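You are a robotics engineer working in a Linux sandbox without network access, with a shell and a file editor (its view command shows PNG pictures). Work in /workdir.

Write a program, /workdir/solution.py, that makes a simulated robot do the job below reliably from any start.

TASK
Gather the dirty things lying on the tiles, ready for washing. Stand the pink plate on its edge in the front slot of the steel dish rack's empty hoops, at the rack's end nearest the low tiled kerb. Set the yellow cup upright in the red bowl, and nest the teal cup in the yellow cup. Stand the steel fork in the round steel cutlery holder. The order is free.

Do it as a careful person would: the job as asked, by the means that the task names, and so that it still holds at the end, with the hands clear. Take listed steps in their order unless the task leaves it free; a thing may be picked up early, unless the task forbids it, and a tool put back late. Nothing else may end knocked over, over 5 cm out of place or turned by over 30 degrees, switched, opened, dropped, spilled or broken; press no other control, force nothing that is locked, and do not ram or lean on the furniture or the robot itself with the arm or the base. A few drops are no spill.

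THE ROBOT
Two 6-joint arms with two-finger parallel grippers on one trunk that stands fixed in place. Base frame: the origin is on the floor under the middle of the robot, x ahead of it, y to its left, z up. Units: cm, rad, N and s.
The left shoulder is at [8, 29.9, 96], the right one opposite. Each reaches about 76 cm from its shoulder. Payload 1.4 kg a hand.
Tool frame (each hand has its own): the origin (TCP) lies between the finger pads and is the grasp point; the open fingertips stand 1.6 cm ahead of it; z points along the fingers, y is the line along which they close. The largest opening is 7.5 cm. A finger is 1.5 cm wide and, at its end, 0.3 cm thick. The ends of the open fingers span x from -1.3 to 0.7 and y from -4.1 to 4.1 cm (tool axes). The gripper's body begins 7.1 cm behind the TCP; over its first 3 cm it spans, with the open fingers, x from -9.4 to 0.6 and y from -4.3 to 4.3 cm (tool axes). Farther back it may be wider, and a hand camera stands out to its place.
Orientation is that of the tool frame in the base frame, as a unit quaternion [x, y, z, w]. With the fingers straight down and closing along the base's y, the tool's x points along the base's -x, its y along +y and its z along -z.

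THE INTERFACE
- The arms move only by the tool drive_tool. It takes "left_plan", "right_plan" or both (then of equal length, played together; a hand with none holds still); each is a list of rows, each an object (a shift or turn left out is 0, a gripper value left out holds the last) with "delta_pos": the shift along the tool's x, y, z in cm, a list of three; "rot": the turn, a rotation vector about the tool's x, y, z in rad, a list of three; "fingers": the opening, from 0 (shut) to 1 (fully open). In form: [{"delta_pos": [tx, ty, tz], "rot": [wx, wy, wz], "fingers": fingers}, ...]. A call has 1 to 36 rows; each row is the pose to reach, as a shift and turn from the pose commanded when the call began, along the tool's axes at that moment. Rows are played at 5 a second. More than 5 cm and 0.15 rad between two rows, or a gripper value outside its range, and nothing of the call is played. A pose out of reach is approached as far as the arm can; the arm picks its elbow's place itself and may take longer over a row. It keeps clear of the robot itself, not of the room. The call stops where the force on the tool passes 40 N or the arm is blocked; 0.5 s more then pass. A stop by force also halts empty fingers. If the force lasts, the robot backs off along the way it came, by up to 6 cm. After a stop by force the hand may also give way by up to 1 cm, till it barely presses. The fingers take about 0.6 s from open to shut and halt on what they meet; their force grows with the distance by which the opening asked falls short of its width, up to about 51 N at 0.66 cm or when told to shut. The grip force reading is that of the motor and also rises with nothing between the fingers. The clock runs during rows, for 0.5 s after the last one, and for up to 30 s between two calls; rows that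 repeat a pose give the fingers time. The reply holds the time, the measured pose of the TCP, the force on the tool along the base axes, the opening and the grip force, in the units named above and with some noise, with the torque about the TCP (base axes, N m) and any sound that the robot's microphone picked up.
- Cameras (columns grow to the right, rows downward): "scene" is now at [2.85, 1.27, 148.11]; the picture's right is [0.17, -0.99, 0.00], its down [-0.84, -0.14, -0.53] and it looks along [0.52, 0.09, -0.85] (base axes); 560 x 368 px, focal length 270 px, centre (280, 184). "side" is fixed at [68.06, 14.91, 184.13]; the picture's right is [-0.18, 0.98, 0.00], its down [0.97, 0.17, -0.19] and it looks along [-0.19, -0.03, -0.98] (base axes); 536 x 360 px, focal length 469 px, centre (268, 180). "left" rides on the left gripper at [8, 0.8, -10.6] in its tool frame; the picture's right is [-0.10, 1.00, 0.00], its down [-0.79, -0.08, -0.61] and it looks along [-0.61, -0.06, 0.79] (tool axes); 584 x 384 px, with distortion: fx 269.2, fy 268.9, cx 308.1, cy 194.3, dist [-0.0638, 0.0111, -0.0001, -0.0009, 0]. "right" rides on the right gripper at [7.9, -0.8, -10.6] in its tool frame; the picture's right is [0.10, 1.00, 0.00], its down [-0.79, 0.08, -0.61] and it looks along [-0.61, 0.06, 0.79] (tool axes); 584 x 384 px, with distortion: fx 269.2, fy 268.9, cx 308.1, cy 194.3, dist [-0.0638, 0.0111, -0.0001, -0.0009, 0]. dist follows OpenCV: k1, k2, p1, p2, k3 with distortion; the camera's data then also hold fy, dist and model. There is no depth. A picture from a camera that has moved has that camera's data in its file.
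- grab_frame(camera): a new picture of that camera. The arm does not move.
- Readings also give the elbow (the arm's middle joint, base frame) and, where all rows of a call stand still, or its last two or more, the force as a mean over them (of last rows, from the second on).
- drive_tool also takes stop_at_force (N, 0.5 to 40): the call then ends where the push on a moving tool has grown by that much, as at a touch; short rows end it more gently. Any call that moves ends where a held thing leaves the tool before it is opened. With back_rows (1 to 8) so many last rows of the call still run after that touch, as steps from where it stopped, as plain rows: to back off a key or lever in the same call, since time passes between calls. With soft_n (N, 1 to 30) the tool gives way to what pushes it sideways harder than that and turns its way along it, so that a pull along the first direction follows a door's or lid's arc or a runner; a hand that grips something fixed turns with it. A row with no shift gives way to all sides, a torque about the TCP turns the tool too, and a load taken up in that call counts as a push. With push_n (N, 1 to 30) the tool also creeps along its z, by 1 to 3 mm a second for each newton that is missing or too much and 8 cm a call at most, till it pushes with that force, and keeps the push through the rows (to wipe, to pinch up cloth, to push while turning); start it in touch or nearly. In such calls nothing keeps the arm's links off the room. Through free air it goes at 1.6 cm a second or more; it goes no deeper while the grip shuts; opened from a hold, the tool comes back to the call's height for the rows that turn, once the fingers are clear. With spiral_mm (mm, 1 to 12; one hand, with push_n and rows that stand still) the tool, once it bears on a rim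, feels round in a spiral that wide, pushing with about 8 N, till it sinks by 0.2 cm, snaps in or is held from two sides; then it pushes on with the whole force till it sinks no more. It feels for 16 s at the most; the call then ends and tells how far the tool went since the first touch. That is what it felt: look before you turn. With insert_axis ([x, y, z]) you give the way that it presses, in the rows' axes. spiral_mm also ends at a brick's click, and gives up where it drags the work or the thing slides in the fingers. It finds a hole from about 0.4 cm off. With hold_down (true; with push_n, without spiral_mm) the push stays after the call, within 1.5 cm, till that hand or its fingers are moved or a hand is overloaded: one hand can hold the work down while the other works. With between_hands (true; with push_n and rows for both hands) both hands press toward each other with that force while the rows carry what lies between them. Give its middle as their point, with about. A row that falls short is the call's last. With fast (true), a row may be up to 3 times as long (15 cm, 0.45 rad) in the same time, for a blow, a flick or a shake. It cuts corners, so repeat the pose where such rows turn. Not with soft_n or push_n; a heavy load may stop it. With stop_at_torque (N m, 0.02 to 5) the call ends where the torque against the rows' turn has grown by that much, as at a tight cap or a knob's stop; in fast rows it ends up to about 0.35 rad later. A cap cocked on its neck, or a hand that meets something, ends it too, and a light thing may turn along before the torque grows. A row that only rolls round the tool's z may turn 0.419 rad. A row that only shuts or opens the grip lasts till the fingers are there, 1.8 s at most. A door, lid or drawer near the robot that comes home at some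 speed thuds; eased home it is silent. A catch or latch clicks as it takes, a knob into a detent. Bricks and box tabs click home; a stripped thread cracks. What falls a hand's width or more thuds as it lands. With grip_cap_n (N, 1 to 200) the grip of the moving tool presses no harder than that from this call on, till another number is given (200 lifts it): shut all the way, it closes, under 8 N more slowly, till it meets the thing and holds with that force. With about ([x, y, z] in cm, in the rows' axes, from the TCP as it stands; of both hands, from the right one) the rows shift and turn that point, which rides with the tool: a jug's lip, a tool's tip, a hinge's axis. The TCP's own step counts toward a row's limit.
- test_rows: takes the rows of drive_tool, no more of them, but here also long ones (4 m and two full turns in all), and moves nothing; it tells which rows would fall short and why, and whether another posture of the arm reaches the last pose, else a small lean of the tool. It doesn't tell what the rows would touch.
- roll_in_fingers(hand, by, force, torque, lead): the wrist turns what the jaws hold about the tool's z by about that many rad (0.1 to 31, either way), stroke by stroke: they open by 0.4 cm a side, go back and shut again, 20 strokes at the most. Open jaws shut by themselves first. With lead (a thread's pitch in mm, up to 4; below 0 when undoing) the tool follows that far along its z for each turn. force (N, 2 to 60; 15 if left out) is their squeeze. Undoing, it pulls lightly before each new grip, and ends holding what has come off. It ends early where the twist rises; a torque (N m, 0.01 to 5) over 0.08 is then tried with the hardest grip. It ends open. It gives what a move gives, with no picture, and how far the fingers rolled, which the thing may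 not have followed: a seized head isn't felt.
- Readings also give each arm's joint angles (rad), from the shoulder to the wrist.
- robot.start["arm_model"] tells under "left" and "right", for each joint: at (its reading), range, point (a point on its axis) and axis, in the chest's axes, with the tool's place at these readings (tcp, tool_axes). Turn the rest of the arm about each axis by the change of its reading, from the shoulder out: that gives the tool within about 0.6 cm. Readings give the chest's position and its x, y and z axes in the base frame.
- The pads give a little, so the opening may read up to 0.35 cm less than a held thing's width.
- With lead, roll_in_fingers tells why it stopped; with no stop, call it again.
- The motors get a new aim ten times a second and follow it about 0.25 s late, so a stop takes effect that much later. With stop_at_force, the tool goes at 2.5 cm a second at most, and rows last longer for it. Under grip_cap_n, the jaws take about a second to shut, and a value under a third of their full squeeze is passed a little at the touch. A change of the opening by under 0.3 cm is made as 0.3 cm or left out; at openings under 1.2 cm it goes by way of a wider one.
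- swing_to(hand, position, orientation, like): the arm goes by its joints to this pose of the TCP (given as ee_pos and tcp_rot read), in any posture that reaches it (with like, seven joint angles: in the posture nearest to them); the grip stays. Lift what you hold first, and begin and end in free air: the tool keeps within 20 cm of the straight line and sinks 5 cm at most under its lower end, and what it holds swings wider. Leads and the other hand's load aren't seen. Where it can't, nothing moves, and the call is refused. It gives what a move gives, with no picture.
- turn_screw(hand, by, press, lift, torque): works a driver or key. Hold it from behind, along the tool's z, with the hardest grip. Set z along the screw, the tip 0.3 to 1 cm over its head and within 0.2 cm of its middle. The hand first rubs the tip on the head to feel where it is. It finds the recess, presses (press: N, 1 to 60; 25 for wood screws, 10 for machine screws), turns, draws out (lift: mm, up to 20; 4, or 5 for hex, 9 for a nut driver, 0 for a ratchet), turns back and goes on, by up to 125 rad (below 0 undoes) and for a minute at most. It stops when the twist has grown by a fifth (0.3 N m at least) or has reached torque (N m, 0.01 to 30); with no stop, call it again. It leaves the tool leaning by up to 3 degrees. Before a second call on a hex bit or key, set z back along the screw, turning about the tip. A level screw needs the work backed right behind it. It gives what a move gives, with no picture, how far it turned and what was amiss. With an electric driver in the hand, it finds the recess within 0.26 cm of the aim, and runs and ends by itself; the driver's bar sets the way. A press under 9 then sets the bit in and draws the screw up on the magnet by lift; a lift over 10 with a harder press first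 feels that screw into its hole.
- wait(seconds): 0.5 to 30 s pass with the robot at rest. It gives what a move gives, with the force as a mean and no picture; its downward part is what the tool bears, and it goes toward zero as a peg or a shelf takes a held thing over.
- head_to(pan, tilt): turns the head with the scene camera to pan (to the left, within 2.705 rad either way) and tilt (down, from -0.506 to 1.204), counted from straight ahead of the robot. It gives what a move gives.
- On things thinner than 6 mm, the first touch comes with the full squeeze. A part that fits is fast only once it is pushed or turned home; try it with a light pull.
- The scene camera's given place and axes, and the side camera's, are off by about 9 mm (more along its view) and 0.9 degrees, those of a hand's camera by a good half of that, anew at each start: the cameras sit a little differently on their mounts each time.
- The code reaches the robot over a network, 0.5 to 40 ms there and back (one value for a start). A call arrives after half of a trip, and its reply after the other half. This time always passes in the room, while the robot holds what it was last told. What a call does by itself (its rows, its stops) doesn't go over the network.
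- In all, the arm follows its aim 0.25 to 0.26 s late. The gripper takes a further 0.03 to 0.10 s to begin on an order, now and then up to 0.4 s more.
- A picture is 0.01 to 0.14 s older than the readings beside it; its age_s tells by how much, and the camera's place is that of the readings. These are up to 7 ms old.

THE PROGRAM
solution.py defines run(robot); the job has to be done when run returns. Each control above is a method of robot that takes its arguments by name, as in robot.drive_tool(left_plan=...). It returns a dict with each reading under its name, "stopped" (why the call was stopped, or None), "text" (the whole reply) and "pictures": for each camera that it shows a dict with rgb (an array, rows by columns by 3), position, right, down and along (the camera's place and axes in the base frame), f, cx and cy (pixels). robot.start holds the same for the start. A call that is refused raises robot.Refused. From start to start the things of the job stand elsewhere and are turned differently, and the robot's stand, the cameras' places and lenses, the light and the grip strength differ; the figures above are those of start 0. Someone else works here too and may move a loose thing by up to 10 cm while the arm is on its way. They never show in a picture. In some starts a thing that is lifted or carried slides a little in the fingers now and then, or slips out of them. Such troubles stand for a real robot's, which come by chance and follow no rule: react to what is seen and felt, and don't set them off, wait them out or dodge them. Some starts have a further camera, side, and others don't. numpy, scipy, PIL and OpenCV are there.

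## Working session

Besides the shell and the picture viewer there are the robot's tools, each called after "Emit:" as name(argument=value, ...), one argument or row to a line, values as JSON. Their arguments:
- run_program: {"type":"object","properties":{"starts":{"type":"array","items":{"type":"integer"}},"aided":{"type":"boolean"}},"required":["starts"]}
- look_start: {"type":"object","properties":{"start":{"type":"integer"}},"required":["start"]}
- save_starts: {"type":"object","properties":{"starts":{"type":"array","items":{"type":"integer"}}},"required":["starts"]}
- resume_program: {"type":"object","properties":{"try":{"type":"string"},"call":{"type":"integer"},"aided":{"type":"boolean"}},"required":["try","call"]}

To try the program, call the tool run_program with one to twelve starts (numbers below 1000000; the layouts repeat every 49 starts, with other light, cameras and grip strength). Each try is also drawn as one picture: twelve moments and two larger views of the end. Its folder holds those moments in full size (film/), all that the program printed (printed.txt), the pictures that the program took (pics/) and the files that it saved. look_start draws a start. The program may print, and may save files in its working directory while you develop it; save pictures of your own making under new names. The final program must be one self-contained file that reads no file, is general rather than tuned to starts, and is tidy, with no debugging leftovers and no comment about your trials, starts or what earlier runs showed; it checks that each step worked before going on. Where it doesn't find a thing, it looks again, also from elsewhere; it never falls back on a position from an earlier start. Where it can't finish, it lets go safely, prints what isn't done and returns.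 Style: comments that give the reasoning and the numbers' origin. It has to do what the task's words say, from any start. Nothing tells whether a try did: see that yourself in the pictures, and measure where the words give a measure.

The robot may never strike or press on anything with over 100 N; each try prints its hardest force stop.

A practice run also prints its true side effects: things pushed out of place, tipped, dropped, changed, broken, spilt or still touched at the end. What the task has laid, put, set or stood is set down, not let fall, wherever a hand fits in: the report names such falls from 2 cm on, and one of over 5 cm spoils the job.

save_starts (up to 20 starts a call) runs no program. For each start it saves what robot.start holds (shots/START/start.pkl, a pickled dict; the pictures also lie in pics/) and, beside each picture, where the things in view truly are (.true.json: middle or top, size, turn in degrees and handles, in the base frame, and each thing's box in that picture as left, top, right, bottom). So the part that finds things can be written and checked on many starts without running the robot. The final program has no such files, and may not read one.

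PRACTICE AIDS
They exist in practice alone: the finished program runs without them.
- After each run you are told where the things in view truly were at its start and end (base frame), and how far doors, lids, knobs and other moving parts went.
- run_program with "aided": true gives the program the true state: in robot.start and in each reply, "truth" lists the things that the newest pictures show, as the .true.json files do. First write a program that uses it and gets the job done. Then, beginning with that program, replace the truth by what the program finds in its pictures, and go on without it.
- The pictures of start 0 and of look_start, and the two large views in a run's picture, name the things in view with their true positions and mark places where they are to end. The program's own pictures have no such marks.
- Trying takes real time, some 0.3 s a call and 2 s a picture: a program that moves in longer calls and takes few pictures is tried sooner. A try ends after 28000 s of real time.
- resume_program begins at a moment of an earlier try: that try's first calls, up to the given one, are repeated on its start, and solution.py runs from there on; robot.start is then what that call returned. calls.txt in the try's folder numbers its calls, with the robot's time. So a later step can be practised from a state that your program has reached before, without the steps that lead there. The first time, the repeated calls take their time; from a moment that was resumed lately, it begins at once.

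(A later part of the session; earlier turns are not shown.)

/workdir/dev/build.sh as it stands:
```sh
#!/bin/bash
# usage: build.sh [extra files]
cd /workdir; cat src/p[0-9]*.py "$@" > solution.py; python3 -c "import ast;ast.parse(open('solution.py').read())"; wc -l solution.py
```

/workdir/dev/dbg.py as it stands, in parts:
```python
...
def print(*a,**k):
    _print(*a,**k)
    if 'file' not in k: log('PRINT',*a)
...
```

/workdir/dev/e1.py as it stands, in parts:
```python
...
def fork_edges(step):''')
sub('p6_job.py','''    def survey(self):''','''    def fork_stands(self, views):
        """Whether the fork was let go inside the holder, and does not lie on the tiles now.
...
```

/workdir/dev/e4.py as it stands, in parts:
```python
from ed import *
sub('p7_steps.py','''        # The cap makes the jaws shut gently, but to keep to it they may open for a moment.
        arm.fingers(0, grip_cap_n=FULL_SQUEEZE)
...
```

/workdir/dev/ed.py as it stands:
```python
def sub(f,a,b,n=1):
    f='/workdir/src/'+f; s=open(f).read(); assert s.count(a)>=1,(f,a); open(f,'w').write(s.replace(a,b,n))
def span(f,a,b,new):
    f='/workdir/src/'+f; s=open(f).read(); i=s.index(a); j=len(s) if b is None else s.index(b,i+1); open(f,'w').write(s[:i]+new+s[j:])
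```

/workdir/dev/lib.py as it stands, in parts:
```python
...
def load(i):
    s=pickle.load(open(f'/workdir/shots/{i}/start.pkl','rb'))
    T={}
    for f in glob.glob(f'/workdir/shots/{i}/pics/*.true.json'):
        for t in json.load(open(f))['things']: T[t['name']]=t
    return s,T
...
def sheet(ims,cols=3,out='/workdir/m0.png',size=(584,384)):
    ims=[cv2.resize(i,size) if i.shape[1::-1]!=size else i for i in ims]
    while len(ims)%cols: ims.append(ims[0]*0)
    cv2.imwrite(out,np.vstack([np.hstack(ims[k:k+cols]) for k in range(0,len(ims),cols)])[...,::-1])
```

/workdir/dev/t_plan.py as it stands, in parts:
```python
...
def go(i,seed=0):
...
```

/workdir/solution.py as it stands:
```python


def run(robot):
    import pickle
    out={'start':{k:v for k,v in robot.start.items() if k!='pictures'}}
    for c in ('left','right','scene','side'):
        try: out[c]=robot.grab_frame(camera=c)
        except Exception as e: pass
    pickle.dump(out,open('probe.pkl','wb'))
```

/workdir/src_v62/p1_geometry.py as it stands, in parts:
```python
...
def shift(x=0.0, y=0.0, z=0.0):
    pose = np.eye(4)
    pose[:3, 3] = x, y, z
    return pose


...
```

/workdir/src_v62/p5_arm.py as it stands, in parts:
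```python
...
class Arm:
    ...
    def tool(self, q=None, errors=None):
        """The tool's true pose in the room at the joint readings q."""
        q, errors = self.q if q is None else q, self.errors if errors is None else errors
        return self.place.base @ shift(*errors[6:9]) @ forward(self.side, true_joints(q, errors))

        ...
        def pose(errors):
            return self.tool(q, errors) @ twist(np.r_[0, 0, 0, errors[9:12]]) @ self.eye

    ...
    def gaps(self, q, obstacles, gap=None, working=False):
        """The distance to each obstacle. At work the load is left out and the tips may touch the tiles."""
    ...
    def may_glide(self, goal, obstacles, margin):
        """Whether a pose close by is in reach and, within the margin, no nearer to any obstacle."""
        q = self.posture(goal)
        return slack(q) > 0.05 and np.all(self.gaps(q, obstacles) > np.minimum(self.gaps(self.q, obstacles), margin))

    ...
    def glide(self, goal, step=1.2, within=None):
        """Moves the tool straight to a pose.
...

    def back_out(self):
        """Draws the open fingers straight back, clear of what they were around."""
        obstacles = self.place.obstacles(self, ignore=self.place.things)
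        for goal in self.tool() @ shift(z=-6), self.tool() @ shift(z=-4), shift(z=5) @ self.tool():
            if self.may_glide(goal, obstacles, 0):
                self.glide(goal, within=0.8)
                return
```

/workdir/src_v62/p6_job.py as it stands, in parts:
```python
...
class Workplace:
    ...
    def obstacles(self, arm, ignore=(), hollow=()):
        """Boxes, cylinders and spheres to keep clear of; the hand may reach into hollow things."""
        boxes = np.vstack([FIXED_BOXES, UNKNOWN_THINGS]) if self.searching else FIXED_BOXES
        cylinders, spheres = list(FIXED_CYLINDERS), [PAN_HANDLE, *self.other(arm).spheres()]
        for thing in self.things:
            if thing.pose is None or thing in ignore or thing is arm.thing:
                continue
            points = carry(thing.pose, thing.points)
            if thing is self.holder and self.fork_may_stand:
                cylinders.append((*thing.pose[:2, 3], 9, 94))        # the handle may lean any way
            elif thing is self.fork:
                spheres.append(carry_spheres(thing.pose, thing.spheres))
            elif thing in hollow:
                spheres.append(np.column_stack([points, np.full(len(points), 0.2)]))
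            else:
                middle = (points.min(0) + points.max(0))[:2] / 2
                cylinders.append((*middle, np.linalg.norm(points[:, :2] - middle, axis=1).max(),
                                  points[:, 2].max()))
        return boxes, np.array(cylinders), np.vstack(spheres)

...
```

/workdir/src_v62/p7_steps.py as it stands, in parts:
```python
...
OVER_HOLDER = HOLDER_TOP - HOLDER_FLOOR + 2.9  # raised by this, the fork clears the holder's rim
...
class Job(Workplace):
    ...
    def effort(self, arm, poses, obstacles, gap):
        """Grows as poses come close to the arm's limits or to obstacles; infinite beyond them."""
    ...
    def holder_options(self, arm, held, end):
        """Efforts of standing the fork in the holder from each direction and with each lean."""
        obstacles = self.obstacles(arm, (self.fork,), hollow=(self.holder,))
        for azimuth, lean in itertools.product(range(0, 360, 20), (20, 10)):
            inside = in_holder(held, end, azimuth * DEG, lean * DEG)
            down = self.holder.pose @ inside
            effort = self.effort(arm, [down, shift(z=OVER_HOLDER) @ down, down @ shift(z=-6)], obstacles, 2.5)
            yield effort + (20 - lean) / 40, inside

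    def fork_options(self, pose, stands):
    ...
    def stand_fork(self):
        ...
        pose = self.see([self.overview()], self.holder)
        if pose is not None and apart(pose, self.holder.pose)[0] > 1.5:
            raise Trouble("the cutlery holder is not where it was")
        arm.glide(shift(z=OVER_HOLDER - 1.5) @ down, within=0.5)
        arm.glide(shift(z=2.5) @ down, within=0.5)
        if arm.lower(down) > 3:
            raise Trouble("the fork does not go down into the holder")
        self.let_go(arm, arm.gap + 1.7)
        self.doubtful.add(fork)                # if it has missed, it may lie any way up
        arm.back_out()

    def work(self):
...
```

Emit:
resume_program(
  try="063_start47536",
  call=111,
  aided=true,
)

```text
start 47536: the program ran to its end; ended at 203 s after 4 calls; force stops 0; side effects: none; picture: runs/069_start47536/film.png
truly, at the start (base frame, cm): pink plate middle [51.8, 13.0, 76.7], turned 86.0 degrees; left front plate slot top [79.2, 7.8, 84.5], turned -93.0 degrees; yellow cup middle [53.9, -4.0, 79.0], turned -93.0 degrees; dirty bowl top [28.9, 18.6, 76.0], turned 11.0 degrees; teal cup middle [34.7, 1.8, 79.0], turned 168.0 degrees; dirty cup top [53.9, -4.0, 75.6], turned -93.0 degrees; fork middle [27.2, -22.8, 76.1], turned 106.0 degrees; spoon holder top [46.9, -27.7, 75.4], turned -174.0 degrees; steel spoon holder middle [46.9, -27.7, 80.8], turned -174.0 degrees; red bowl middle [28.9, 18.6, 78.2], turned 11.0 degrees; steel wok turner middle [48.8, -49.6, 85.1], turned -161.0 degrees; big wash pot middle [39.7, -52.8, 81.3], turned -106.0 degrees; blue scouring sponge middle [61.5, -22.4, 75.9]; small white bowl middle [77.6, -17.8, 92.6], turned 7.0 degrees; mint green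 pan middle [76.4, -17.1, 88.8], turned 149.0 degrees; blue bowl middle [83.2, -28.6, 94.7], turned -18.0 degrees
truly, at the end (base frame, cm): pink plate middle [80.4, 7.5, 94.4], turned -114.0 degrees; left front plate slot top [79.2, 7.8, 84.5], turned -93.0 degrees; yellow cup middle [28.8, 20.0, 80.0], turned -72.0 degrees; teal cup middle [28.8, 19.9, 85.0], turned -135.0 degrees; fork middle [48.2, -29.1, 83.3], turned 134.0 degrees; spoon holder top [47.0, -27.8, 75.4], turned -174.0 degrees; steel spoon holder middle [47.0, -27.8, 80.8], turned -174.0 degrees; blue scouring sponge middle [61.5, -22.4, 75.9]; steel wok turner middle [48.8, -49.6, 85.1], turned -161.0 degrees; big wash pot middle [39.7, -52.8, 81.3], turned -106.0 degrees; small white bowl middle [77.6, -17.8, 92.6], turned 7.0 degrees; mint green pan middle [76.4, -17.1, 88.8], turned 149.0 degrees; blue bowl middle [83.2, -28.6, 94.7], turned -18.0 degrees; pink cup middle [84.8, -26.1, 94.0], turned -80.0 degrees; wooden spatula middle [83.6, -10.0, 84.6], turned 180.0 degrees; green bowl middle [83.6, -9.3, 93.5], turned -1.0 degrees
```

Emit:
resume_program(
  try="063_start47536",
  call=112,
  aided=true,
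)

```text
start 47536: the program ran to its end; ended at 204 s after 4 calls; force stops 0; side effects: none; picture: runs/070_start47536/film.png
truly, at the start (base frame, cm): pink plate middle [51.8, 13.0, 76.7], turned 86.0 degrees; left front plate slot top [79.2, 7.8, 84.5], turned -93.0 degrees; yellow cup middle [53.9, -4.0, 79.0], turned -93.0 degrees; dirty bowl top [28.9, 18.6, 76.0], turned 11.0 degrees; teal cup middle [34.7, 1.8, 79.0], turned 168.0 degrees; dirty cup top [53.9, -4.0, 75.6], turned -93.0 degrees; fork middle [27.2, -22.8, 76.1], turned 106.0 degrees; spoon holder top [46.9, -27.7, 75.4], turned -174.0 degrees; steel spoon holder middle [46.9, -27.7, 80.8], turned -174.0 degrees; red bowl middle [28.9, 18.6, 78.2], turned 11.0 degrees; steel wok turner middle [48.8, -49.6, 85.1], turned -161.0 degrees; big wash pot middle [39.7, -52.8, 81.3], turned -106.0 degrees; blue scouring sponge middle [61.5, -22.4, 75.9]; small white bowl middle [77.6, -17.8, 92.6], turned 7.0 degrees; mint green pan middle [76.4, -17.1, 88.8], turned 149.0 degrees; blue bowl middle [83.2, -28.6, 94.7], turned -18.0 degrees
truly, at the end (base frame, cm): pink plate middle [80.4, 7.5, 94.4], turned -114.0 degrees; left front plate slot top [79.2, 7.8, 84.5], turned -93.0 degrees; yellow cup middle [28.8, 20.0, 80.0], turned -72.0 degrees; teal cup middle [28.8, 19.9, 85.0], turned -135.0 degrees; fork middle [48.2, -29.1, 83.3], turned 134.0 degrees; spoon holder top [47.0, -27.8, 75.4], turned -174.0 degrees; steel spoon holder middle [47.0, -27.8, 80.8], turned -174.0 degrees; blue scouring sponge middle [61.5, -22.4, 75.9]; steel wok turner middle [48.8, -49.6, 85.1], turned -161.0 degrees; big wash pot middle [39.7, -52.8, 81.3], turned -106.0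 degrees; small white bowl middle [77.6, -17.8, 92.6], turned 7.0 degrees; mint green pan middle [76.4, -17.1, 88.8], turned 149.0 degrees; blue bowl middle [83.2, -28.6, 94.7], turned -18.0 degrees; pink cup middle [84.8, -26.1, 94.0], turned -80.0 degrees; red bowl middle [28.9, 18.6, 78.2], turned 11.0 degrees; wooden spatula middle [83.6, -10.0, 84.6], turned 180.0 degrees
```

Emit:
resume_program(
  try="063_start47536",
  call=113,
  aided=true,
)

```text
start 47536: the program ran to its end; ended at 208 s after 4 calls; force stops 0; side effects: spoon holder was pushed out of place; picture: runs/071_start47536/film.png
truly, at the start (base frame, cm): pink plate middle [51.8, 13.0, 76.7], turned 86.0 degrees; left front plate slot top [79.2, 7.8, 84.5], turned -93.0 degrees; yellow cup middle [53.9, -4.0, 79.0], turned -93.0 degrees; dirty bowl top [28.9, 18.6, 76.0], turned 11.0 degrees; teal cup middle [34.7, 1.8, 79.0], turned 168.0 degrees; dirty cup top [53.9, -4.0, 75.6], turned -93.0 degrees; fork middle [27.2, -22.8, 76.1], turned 106.0 degrees; spoon holder top [46.9, -27.7, 75.4], turned -174.0 degrees; steel spoon holder middle [46.9, -27.7, 80.8], turned -174.0 degrees; red bowl middle [28.9, 18.6, 78.2], turned 11.0 degrees; steel wok turner middle [48.8, -49.6, 85.1], turned -161.0 degrees; big wash pot middle [39.7, -52.8, 81.3], turned -106.0 degrees; blue scouring sponge middle [61.5, -22.4, 75.9]; small white bowl middle [77.6, -17.8, 92.6], turned 7.0 degrees; mint green pan middle [76.4, -17.1, 88.8], turned 149.0 degrees; blue bowl middle [83.2, -28.6, 94.7], turned -18.0 degrees
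truly, at the end (base frame, cm): pink plate middle [80.4, 7.5, 94.4], turned -114.0 degrees; left front plate slot top [79.2, 7.8, 84.5], turned -93.0 degrees; yellow cup middle [28.8, 20.0, 80.0], turned -72.0 degrees; teal cup middle [28.8, 19.9, 85.0], turned -135.0 degrees; fork middle [47.0, -26.3, 83.3], turned -178.0 degrees; spoon holder top [45.2, -26.4, 75.4], turned -139.0 degrees; big wash pot middle [39.7, -52.8, 81.3], turned -106.0 degrees; steel wok turner middle [48.8, -49.6, 85.1], turned -161.0 degrees; steel spoon holder middle [45.2, -26.4, 80.8], turned -139.0 degrees; red bowl middle [28.9, 18.6, 78.2], turned 11.0 degrees
```

```bash
cd /workdir/dev && cat fake.py; python3 -c "
from lib import *
ims=[]
for r in ('068','069','070'):
    P=pickle.load(open(f'/workdir/runs/{r}_start47536/probe.pkl','rb')); s=P['start']
    print(r,{k:v for k,v in s.items() if k.startswith('right_')})
    if r!='068':
      for c in ('right','side','scene'): ims.append(P[c]['pictures'][c]['rgb'])
sheet(ims,3)"
```

```text
from lib import *
import lib
class FakeRobot:
    """ideal kinematic robot"""
    class Refused(Exception): pass
    def __init__(s,st): s.start=st; s.r=dict(st); s.rows=0; s.calls=0
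    def drive_tool(s,left_plan=None,right_plan=None,**k):
        h,sd,rows=('left',1,left_plan) if left_plan else ('right',-1,right_plan)
        T=forward(sd,np.delete(s.r[h+'_joint angles'],2)); prev=T; s.r=dict(s.r); s.calls+=1
        for r in rows:
            P=T@twist(np.r_[r.get('delta_pos',[0]*3),r.get('rot',[0]*3)]); d=apart(P,prev); assert d[0]<5 and d[1]<.15,d; prev=P; s.rows+=1
            if 'fingers' in r: s.r[h+'_finger_gap']=max(.7,7.5*r['fingers']); s.r[h+'_grasp_force']=20
        s.r[h+'_joint angles']=np.insert(backward(sd,P),2,0); s.r['stopped']=None; s.r['text']=''
        return s.r
    def head_to(s,**k): return s.r
def fakejob(i,cls=None):
    s,T=load(i); lib.fit_hand_camera=lambda v,g:v.pose
    j=(cls or Job)(FakeRobot(s)); j.base=trueroom(T); j.T=T
    for th,ns in ((j.plate,['pink plate']),(j.bowl,['red bowl','dirty bowl']),(j.yellow,['yellow cup']),(j.teal,['teal cup']),(j.holder,['steel spoon holder','spoon holder'])):
        t=T[[n for n in ns if n in T][0]]; c=carry(j.base,t.get('centre') or t['top']); th.pose=shift(c[0],c[1],75)
    t=T['fork']; j.fork.pose=j.base@shift(t['centre'][0],t['centre'][1],75)@turn(2,t['yaw']*DEG)
    return j
068 {'right_ee_pos': [48.2, -28.63, 85.53], 'right_tcp_rot': [0.3, 0.792, -0.213, 0.487], 'right_force': [-1.5, -0.3, 0.7], 'right_torque': [-0.04, -0.01, 0.0], 'right_finger_gap': 0.76, 'right_grasp_force': 34.9, 'right_joint angles': [0.312, 0.396, 0.0, 2.225, -0.246, 2.491, 0.641], 'right_elbow': [17.59, -26.3, 120.41]}
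069 {'right_ee_pos': [48.18, -28.59, 85.54], 'right_tcp_rot': [0.299, 0.793, -0.213, 0.487], 'right_force': [0.0, 0.2, 1.8], 'right_mean force': [-0.56, -0.26, 1.72], 'right_torque': [-0.02, 0.04, 0.0], 'right_finger_gap': 2.48, 'right_grasp_force': 0.0, 'right_joint angles': [0.312, 0.396, 0.0, 2.227, -0.246, 2.491, 0.641], 'right_elbow': [17.59, -26.21, 120.39]}
070 {'right_ee_pos': [44.02, -25.05, 87.28], 'right_tcp_rot': [0.294, 0.796, -0.218, 0.481], 'right_force': [-0.1, -1.4, -1.6], 'right_torque': [0.08, 0.02, 0.09], 'right_finger_gap': 2.48, 'right_grasp_force': 0.1, 'right_joint angles': [0.459, 0.279, 0.0, 2.251, 0.023, 2.583, 0.834], 'right_elbow': [14.29, -25.9, 121.41]}
```

View /workdir/m0.png

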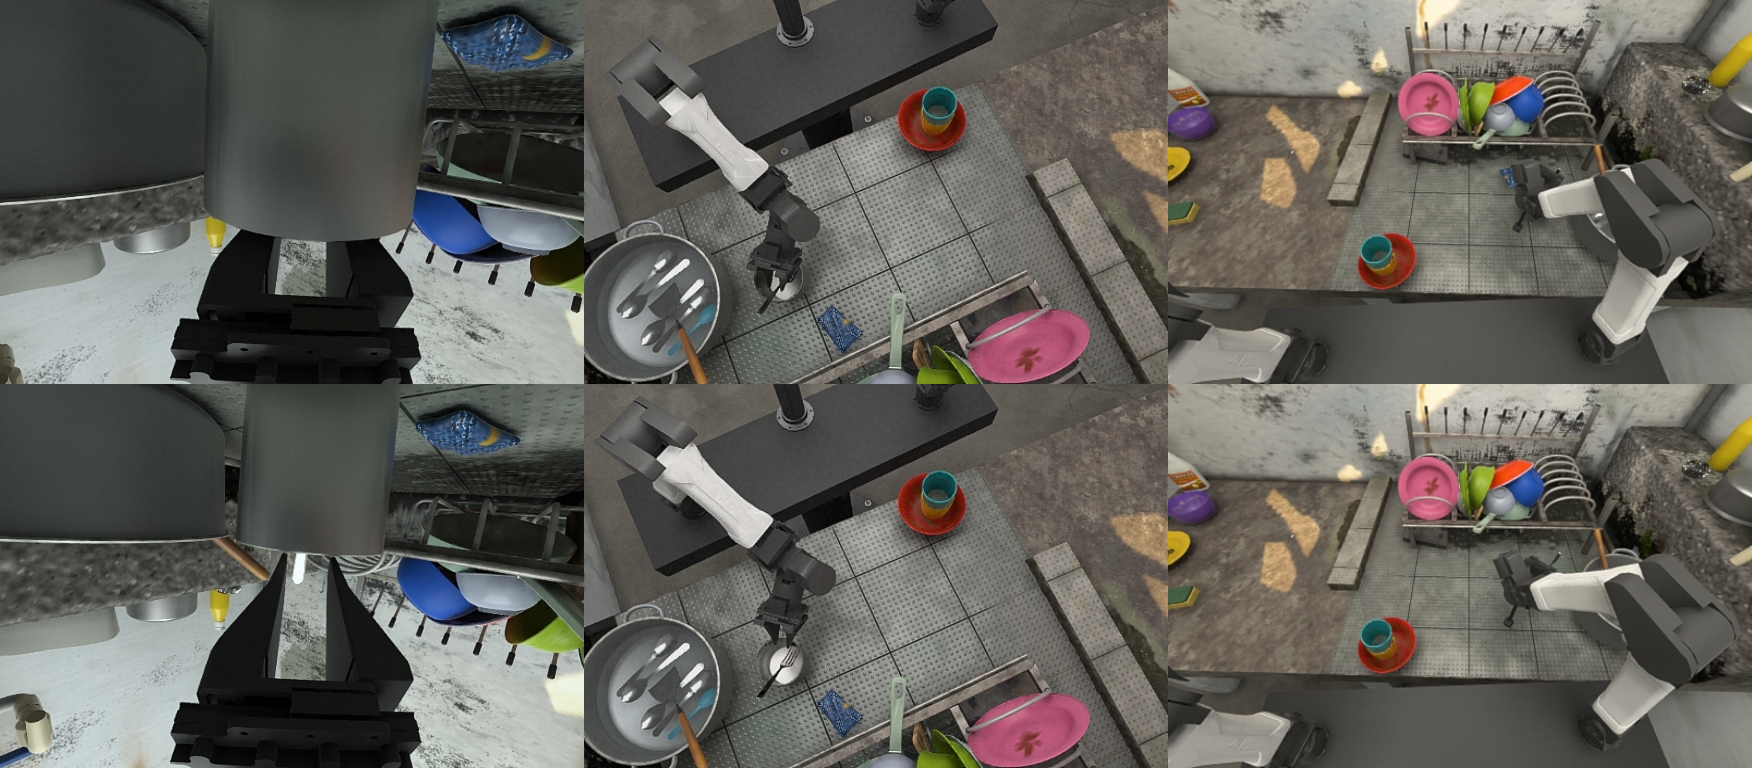

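```bash
cd /workdir/dev && python3 - <<'EOF'
from ed import *
span('p5_arm.py','''    def back_out(self):''',None,'''    def back_out(self, up=0.0):
        """Draws the open fingers straight back, and that much up, clear of what they were around."""
        obstacles, raised = self.place.obstacles(self, ignore=self.place.things), shift(z=up) @ self.tool()
        for goal in raised @ shift(z=-6), raised @ shift(z=-4), shift(z=5) @ self.tool():
            if self.may_glide(goal, obstacles, 0):
                self.glide(goal, within=0.8)
                return
''')
sub('p6_job.py','''                cylinders.append((*thing.pose[:2, 3], 9, 94))        # the handle may lean any way
            elif thing is self.fork:''','''                cylinders.append((*thing.pose[:2, 3], 9, 94))        # the handle may lean any way
            if thing is self.fork:''')
sub('p7_steps.py','''            effort = self.effort(arm, [down, shift(z=OVER_HOLDER) @ down, down @ shift(z=-6)], obstacles, 2.5)
            yield effort + (20 - lean) / 40, inside
''','''            poses = [down, shift(z=OVER_HOLDER) @ down, shift(z=5) @ down @ shift(z=-6)]
            yield self.effort(arm, poses, obstacles, 2.5) + (20 - lean) / 40, inside
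''')
sub('p7_steps.py','''        self.doubtful.add(fork)                # if it has missed, it may lie any way up
        arm.back_out()
''','''        self.doubtful.add(fork)                # if it has missed, it may lie any way up
        arm.back_out(up=5)                     # the fingers lie flat, close over the rim
''')
EOF
cat > t_tight.py <<'EOF'
from t_plan import *
import t_plan
_play=Arm.play; REC=[]
def play(self,path,gap=None,**k):
    if sys._getframe(1).f_code.co_name=='travel':
        p=self.place; s,f=p.searching,p.fork_may_stand; p.searching=p.fork_may_stand=False
        ob=p.obstacles(self,hollow=(p.holder,)); p.searching,p.fork_may_stand=s,f
        G=np.array([self.gaps(q,ob,max(self.gap,gap or 0))[:-2] for q in [self.q]+list(path)])
        i,j=np.unravel_index(G.argmin(),G.shape)
        REC.append((round(float(G.min()),1),sys._getframe(2).f_code.co_name,len(p.placed),self.thing.name[:4] if self.thing else '',f'{i}/{len(path)}',int(j),G.shape[1]))
    _play(self,path,gap,**k)
Arm.play=play
def go2(i,seed):
    REC.clear(); r=go(i,seed); return f"{i} {'!!' in r and r} {[x for x in REC if x[0]<1.8]}"
if __name__=='__main__':
    from multiprocessing import Pool
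    with Pool(2) as p:
        for r in p.starmap(go2,[(i,int(sys.argv[1])) for i in ([int(a) for a in sys.argv[2:]] or range(40))]): print(r)
EOF
SRC=src_v62 OMP_NUM_THREADS=1 timeout 200 python3 t_tight.py 0 6 7 8 9; OMP_NUM_THREADS=1 timeout 500 python3 t_tight.py 0
```

```text
6 False [(0.0, 'rack_plate', 2, 'pink', '31/31', 14, 23), (-2.0, 'park', 3, '', '0/30', 22, 24), (1.6, 'park', 4, '', '0/14', 23, 24)]
7 False [(0.0, 'rack_plate', 2, 'pink', '23/23', 14, 23), (-1.3, 'park', 3, '', '0/35', 22, 24), (1.6, 'park', 4, '', '0/21', 23, 24)]
8 False [(0.4, 'rack_plate', 2, 'pink', '30/30', 14, 23), (-2.8, 'park', 3, '', '0/36', 22, 24), (0.2, 'park', 4, '', '3/17', 23, 24)]
9 False [(0.0, 'rack_plate', 2, 'pink', '31/31', 14, 23), (-2.0, 'park', 3, '', '0/28', 22, 24), (1.5, 'park', 4, '', '0/23', 23, 24)]
0 False [(0.0, 'rack_plate', 2, 'pink', '27/27', 14, 23), (-0.8, 'park', 3, '', '0/25', 22, 24)]
1 False [(0.4, 'rack_plate', 2, 'pink', '29/29', 14, 23), (-0.7, 'park', 3, '', '0/32', 22, 24)]
2 False [(0.4, 'rack_plate', 2, 'pink', '27/27', 14, 23), (-2.8, 'park', 3, '', '0/31', 22, 24)]
3 False [(0.4, 'rack_plate', 2, 'pink', '29/29', 14, 23), (-1.3, 'park', 3, '', '0/32', 22, 24)]
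4 False [(0.5, 'rack_plate', 2, 'pink', '35/35', 14, 23), (-2.2, 'park', 3, '', '0/36', 22, 24)]
5 False [(0.0, 'rack_plate', 2, 'pink', '30/30', 14, 23), (-1.4, 'park', 3, '', '0/24', 22, 24)]
6 False [(0.0, 'rack_plate', 2, 'pink', '31/31', 14, 23), (-2.0, 'park', 3, '', '0/30', 22, 24)]
7 False [(0.0, 'rack_plate', 2, 'pink', '23/23', 14, 23), (-1.3, 'park', 3, '', '0/35', 22, 24)]
8 False [(0.4, 'rack_plate', 2, 'pink', '30/30', 14, 23), (-2.8, 'park', 3, '', '0/36', 22, 24)]
9 False [(0.0, 'rack_plate', 2, 'pink', '31/31', 14, 23), (-2.0, 'park', 3, '', '0/28', 22, 24)]
10 False [(0.6, 'rack_plate', 2, 'pink', '26/26', 14, 23), (-1.3, 'park', 3, '', '0/24', 22, 24)]
11 False [(0.4, 'rack_plate', 2, 'pink', '29/29', 14, 23), (-1.3, 'park', 3, '', '0/28', 22, 24), (1.7, 'stand_fork', 3, 'fork', '0/17', 23, 24)]
12 False [(0.0, 'rack_plate', 2, 'pink', '25/25', 14, 23), (-0.2, 'park', 3, '', '0/24', 22, 24)]
13 False [(0.6, 'rack_plate', 2, 'pink', '27/27', 14, 23), (-0.8, 'park', 3, '', '0/27', 22, 24)]
14 False [(0.0, 'rack_plate', 2, 'pink', '28/28', 14, 23), (-1.4, 'park', 3, '', '0/32', 22, 24)]
15 False [(0.4, 'rack_plate', 2, 'pink', '30/30', 14, 23), (-0.7, 'park', 3, '', '0/32', 22, 24)]
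16 False [(0.4, 'rack_plate', 2, 'pink', '29/29', 14, 23), (-1.3, 'park', 3, '', '0/29', 22, 24)]
17 False [(0.0, 'rack_plate', 2, 'pink', '25/25', 14, 23), (-0.2, 'park', 3, '', '0/25', 22, 24)]
18 False [(0.0, 'rack_plate', 2, 'pink', '25/25', 14, 23), (-0.3, 'park', 3, '', '0/23', 22, 24)]
19 False [(0.0, 'rack_plate', 2, 'pink', '31/31', 14, 23), (-1.4, 'park', 3, '', '0/33', 22, 24)]
20 False [(0.0, 'rack_plate', 2, 'pink', '27/27', 14, 23), (-1.3, 'park', 3, '', '0/30', 22, 24)]
21 False [(1.7, 'reach_for', 2, '', '23/23', 23, 24), (0.4, 'rack_plate', 2, 'pink', '32/32', 14, 23), (-2.0, 'park', 3, '', '0/28', 22, 24)]
22 False [(0.4, 'rack_plate', 2, 'pink', '29/29', 14, 23), (-1.3, 'park', 3, '', '0/32', 22, 24)]
23 False [(0.4, 'rack_plate', 2, 'pink', '30/30', 14, 23), (-0.7, 'park', 3, '', '0/29', 22, 24)]
24 False [(0.0, 'rack_plate', 2, 'pink', '29/29', 14, 23), (-2.0, 'park', 3, '', '0/30', 22, 24)]
25 False [(0.4, 'rack_plate', 2, 'pink', '30/30', 14, 23), (-2.8, 'park', 3, '', '0/32', 22, 24)]
26 False [(0.6, 'rack_plate', 2, 'pink', '32/32', 14, 23), (-2.1, 'park', 3, '', '0/29', 22, 24)]
27 False [(0.0, 'rack_plate', 2, 'pink', '23/23', 14, 23), (-1.3, 'park', 3, '', '0/34', 22, 24)]
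28 False [(0.4, 'rack_plate', 2, 'pink', '30/30', 14, 23), (-2.8, 'park', 3, '', '0/34', 22, 24)]
29 False [(0.6, 'rack_plate', 2, 'pink', '25/25', 14, 23), (-0.8, 'park', 3, '', '0/24', 22, 24)]
30 False [(0.0, 'rack_plate', 2, 'pink', '31/31', 14, 23), (-1.4, 'park', 3, '', '0/30', 22, 24)]
31 False [(0.0, 'rack_plate', 2, 'pink', '31/31', 14, 23), (-2.4, 'park', 3, '', '0/33', 22, 24)]
32 False [(0.4, 'rack_plate', 2, 'pink', '29/29', 14, 23), (-2.2, 'park', 3, '', '0/30', 22, 24)]
33 False [(0.4, 'rack_plate', 2, 'pink', '29/29', 14, 23), (-2.2, 'park', 3, '', '0/28', 22, 24)]
34 False [(0.4, 'rack_plate', 2, 'pink', '28/28', 14, 23), (-0.7, 'park', 3, '', '0/25', 22, 24)]
35 False [(0.4, 'rack_plate', 2, 'pink', '29/29', 14, 23), (-1.3, 'park', 3, '', '0/33', 22, 24)]
36 False [(0.1, 'rack_plate', 2, 'pink', '26/26', 14, 23), (-1.2, 'park', 3, '', '0/27', 22, 24)]
37 False [(0.6, 'rack_plate', 2, 'pink', '25/25', 14, 23), (-0.8, 'park', 3, '', '0/25', 22, 24)]
38 False [(0.4, 'rack_plate', 2, 'pink', '30/30', 14, 23), (-0.7, 'park', 3, '', '0/29', 22, 24), (0.5, 'reach_for', 3, '', '11/12', 23, 24)]
39 False [(0.0, 'rack_plate', 2, 'pink', '30/30', 14, 23), (-2.0, 'park', 3, '', '0/33', 22, 24)]
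```

```bash
cd /workdir && dev/build.sh && wc -l solution.py && awk 'length>120' solution.py | head && python3 -c "import ast;ast.parse(open('solution.py').read())" && diff solution.py solution_v62.py
```

```text
2081 solution.py
2081 solution.py
1137,1140c1137,1140
<     def back_out(self, up=0.0):
<         """Draws the open fingers straight back, and that much up, clear of what they were around."""
<         obstacles, raised = self.place.obstacles(self, ignore=self.place.things), shift(z=up) @ self.tool()
<         for goal in raised @ shift(z=-6), raised @ shift(z=-4), shift(z=5) @ self.tool():
---
>     def back_out(self):
>         """Draws the open fingers straight back, clear of what they were around."""
>         obstacles = self.place.obstacles(self, ignore=self.place.things)
>         for goal in self.tool() @ shift(z=-6), self.tool() @ shift(z=-4), shift(z=5) @ self.tool():
1201c1201
<             if thing is self.fork:
---
>             elif thing is self.fork:
1935,1936c1935,1936
<             poses = [down, shift(z=OVER_HOLDER) @ down, shift(z=5) @ down @ shift(z=-6)]
<             yield self.effort(arm, poses, obstacles, 2.5) + (20 - lean) / 40, inside
---
>             effort = self.effort(arm, [down, shift(z=OVER_HOLDER) @ down, down @ shift(z=-6)], obstacles, 2.5)
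>             yield effort + (20 - lean) / 40, inside
2049c2049
<         arm.back_out(up=5)                     # the fingers lie flat, close over the rim
---
>         arm.back_out()
```

```bash
cd /workdir && sed -n 1180,1225p solution.py
```

```text
        self.things = [*self.dishes, self.holder, self.fork]
        self.placed = set()                    # the things last seen where they belong
        self.doubtful = set()                  # those that may have fallen over
        self.fork_may_stand = False            # from when it is let go until it is seen on the tiles
        self.searching = True                  # while so, something unseen may be anywhere
        self.last_overview = None              # the head's picture from before the last step
        self.arms = [Arm(self, "left"), Arm(self, "right")]

    def other(self, arm):
        return self.arms[arm is self.arms[0]]

    def obstacles(self, arm, ignore=(), hollow=()):
        """Boxes, cylinders and spheres to keep clear of; the hand may reach into hollow things."""
        boxes = np.vstack([FIXED_BOXES, UNKNOWN_THINGS]) if self.searching else FIXED_BOXES
        cylinders, spheres = list(FIXED_CYLINDERS), [PAN_HANDLE, *self.other(arm).spheres()]
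        for thing in self.things:
            if thing.pose is None or thing in ignore or thing is arm.thing:
                continue
            points = carry(thing.pose, thing.points)
            if thing is self.holder and self.fork_may_stand:
                cylinders.append((*thing.pose[:2, 3], 9, 94))        # the handle may lean any way
            if thing is self.fork:
                spheres.append(carry_spheres(thing.pose, thing.spheres))
            elif thing in hollow:
                spheres.append(np.column_stack([points, np.full(len(points), 0.2)]))
            else:
                middle = (points.min(0) + points.max(0))[:2] / 2
                cylinders.append((*middle, np.linalg.norm(points[:, :2] - middle, axis=1).max(),
                                  points[:, 2].max()))
        return boxes, np.array(cylinders), np.vstack(spheres)

    # ---- the head camera ----

    def set_base(self, view, camera):
        """Takes the stand from a head picture; the counter is level, so only its turn counts."""
        stand = camera @ inverse(view.pose)
        x, y, _ = carry(inverse(stand), WORK_MIDDLE)
        self.base = shift(*WORK_MIDDLE[:2]) @ turn(2, math.atan2(stand[1, 0], stand[0, 0])) @ shift(-x, -y)
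        self.scene_correction = inverse(self.base @ view.pose) @ camera

    def find_room(self):
        view = View(self.reading["pictures"]["scene"])
        pan = self.reading["head pan, tilt"][0]
        for aside in (0, 0.5, -0.5, None):
            camera, match = locate_room(view)
            if match > 0.12:                   # 0.15 with half of the hoops hidden, 0.3 with all
```

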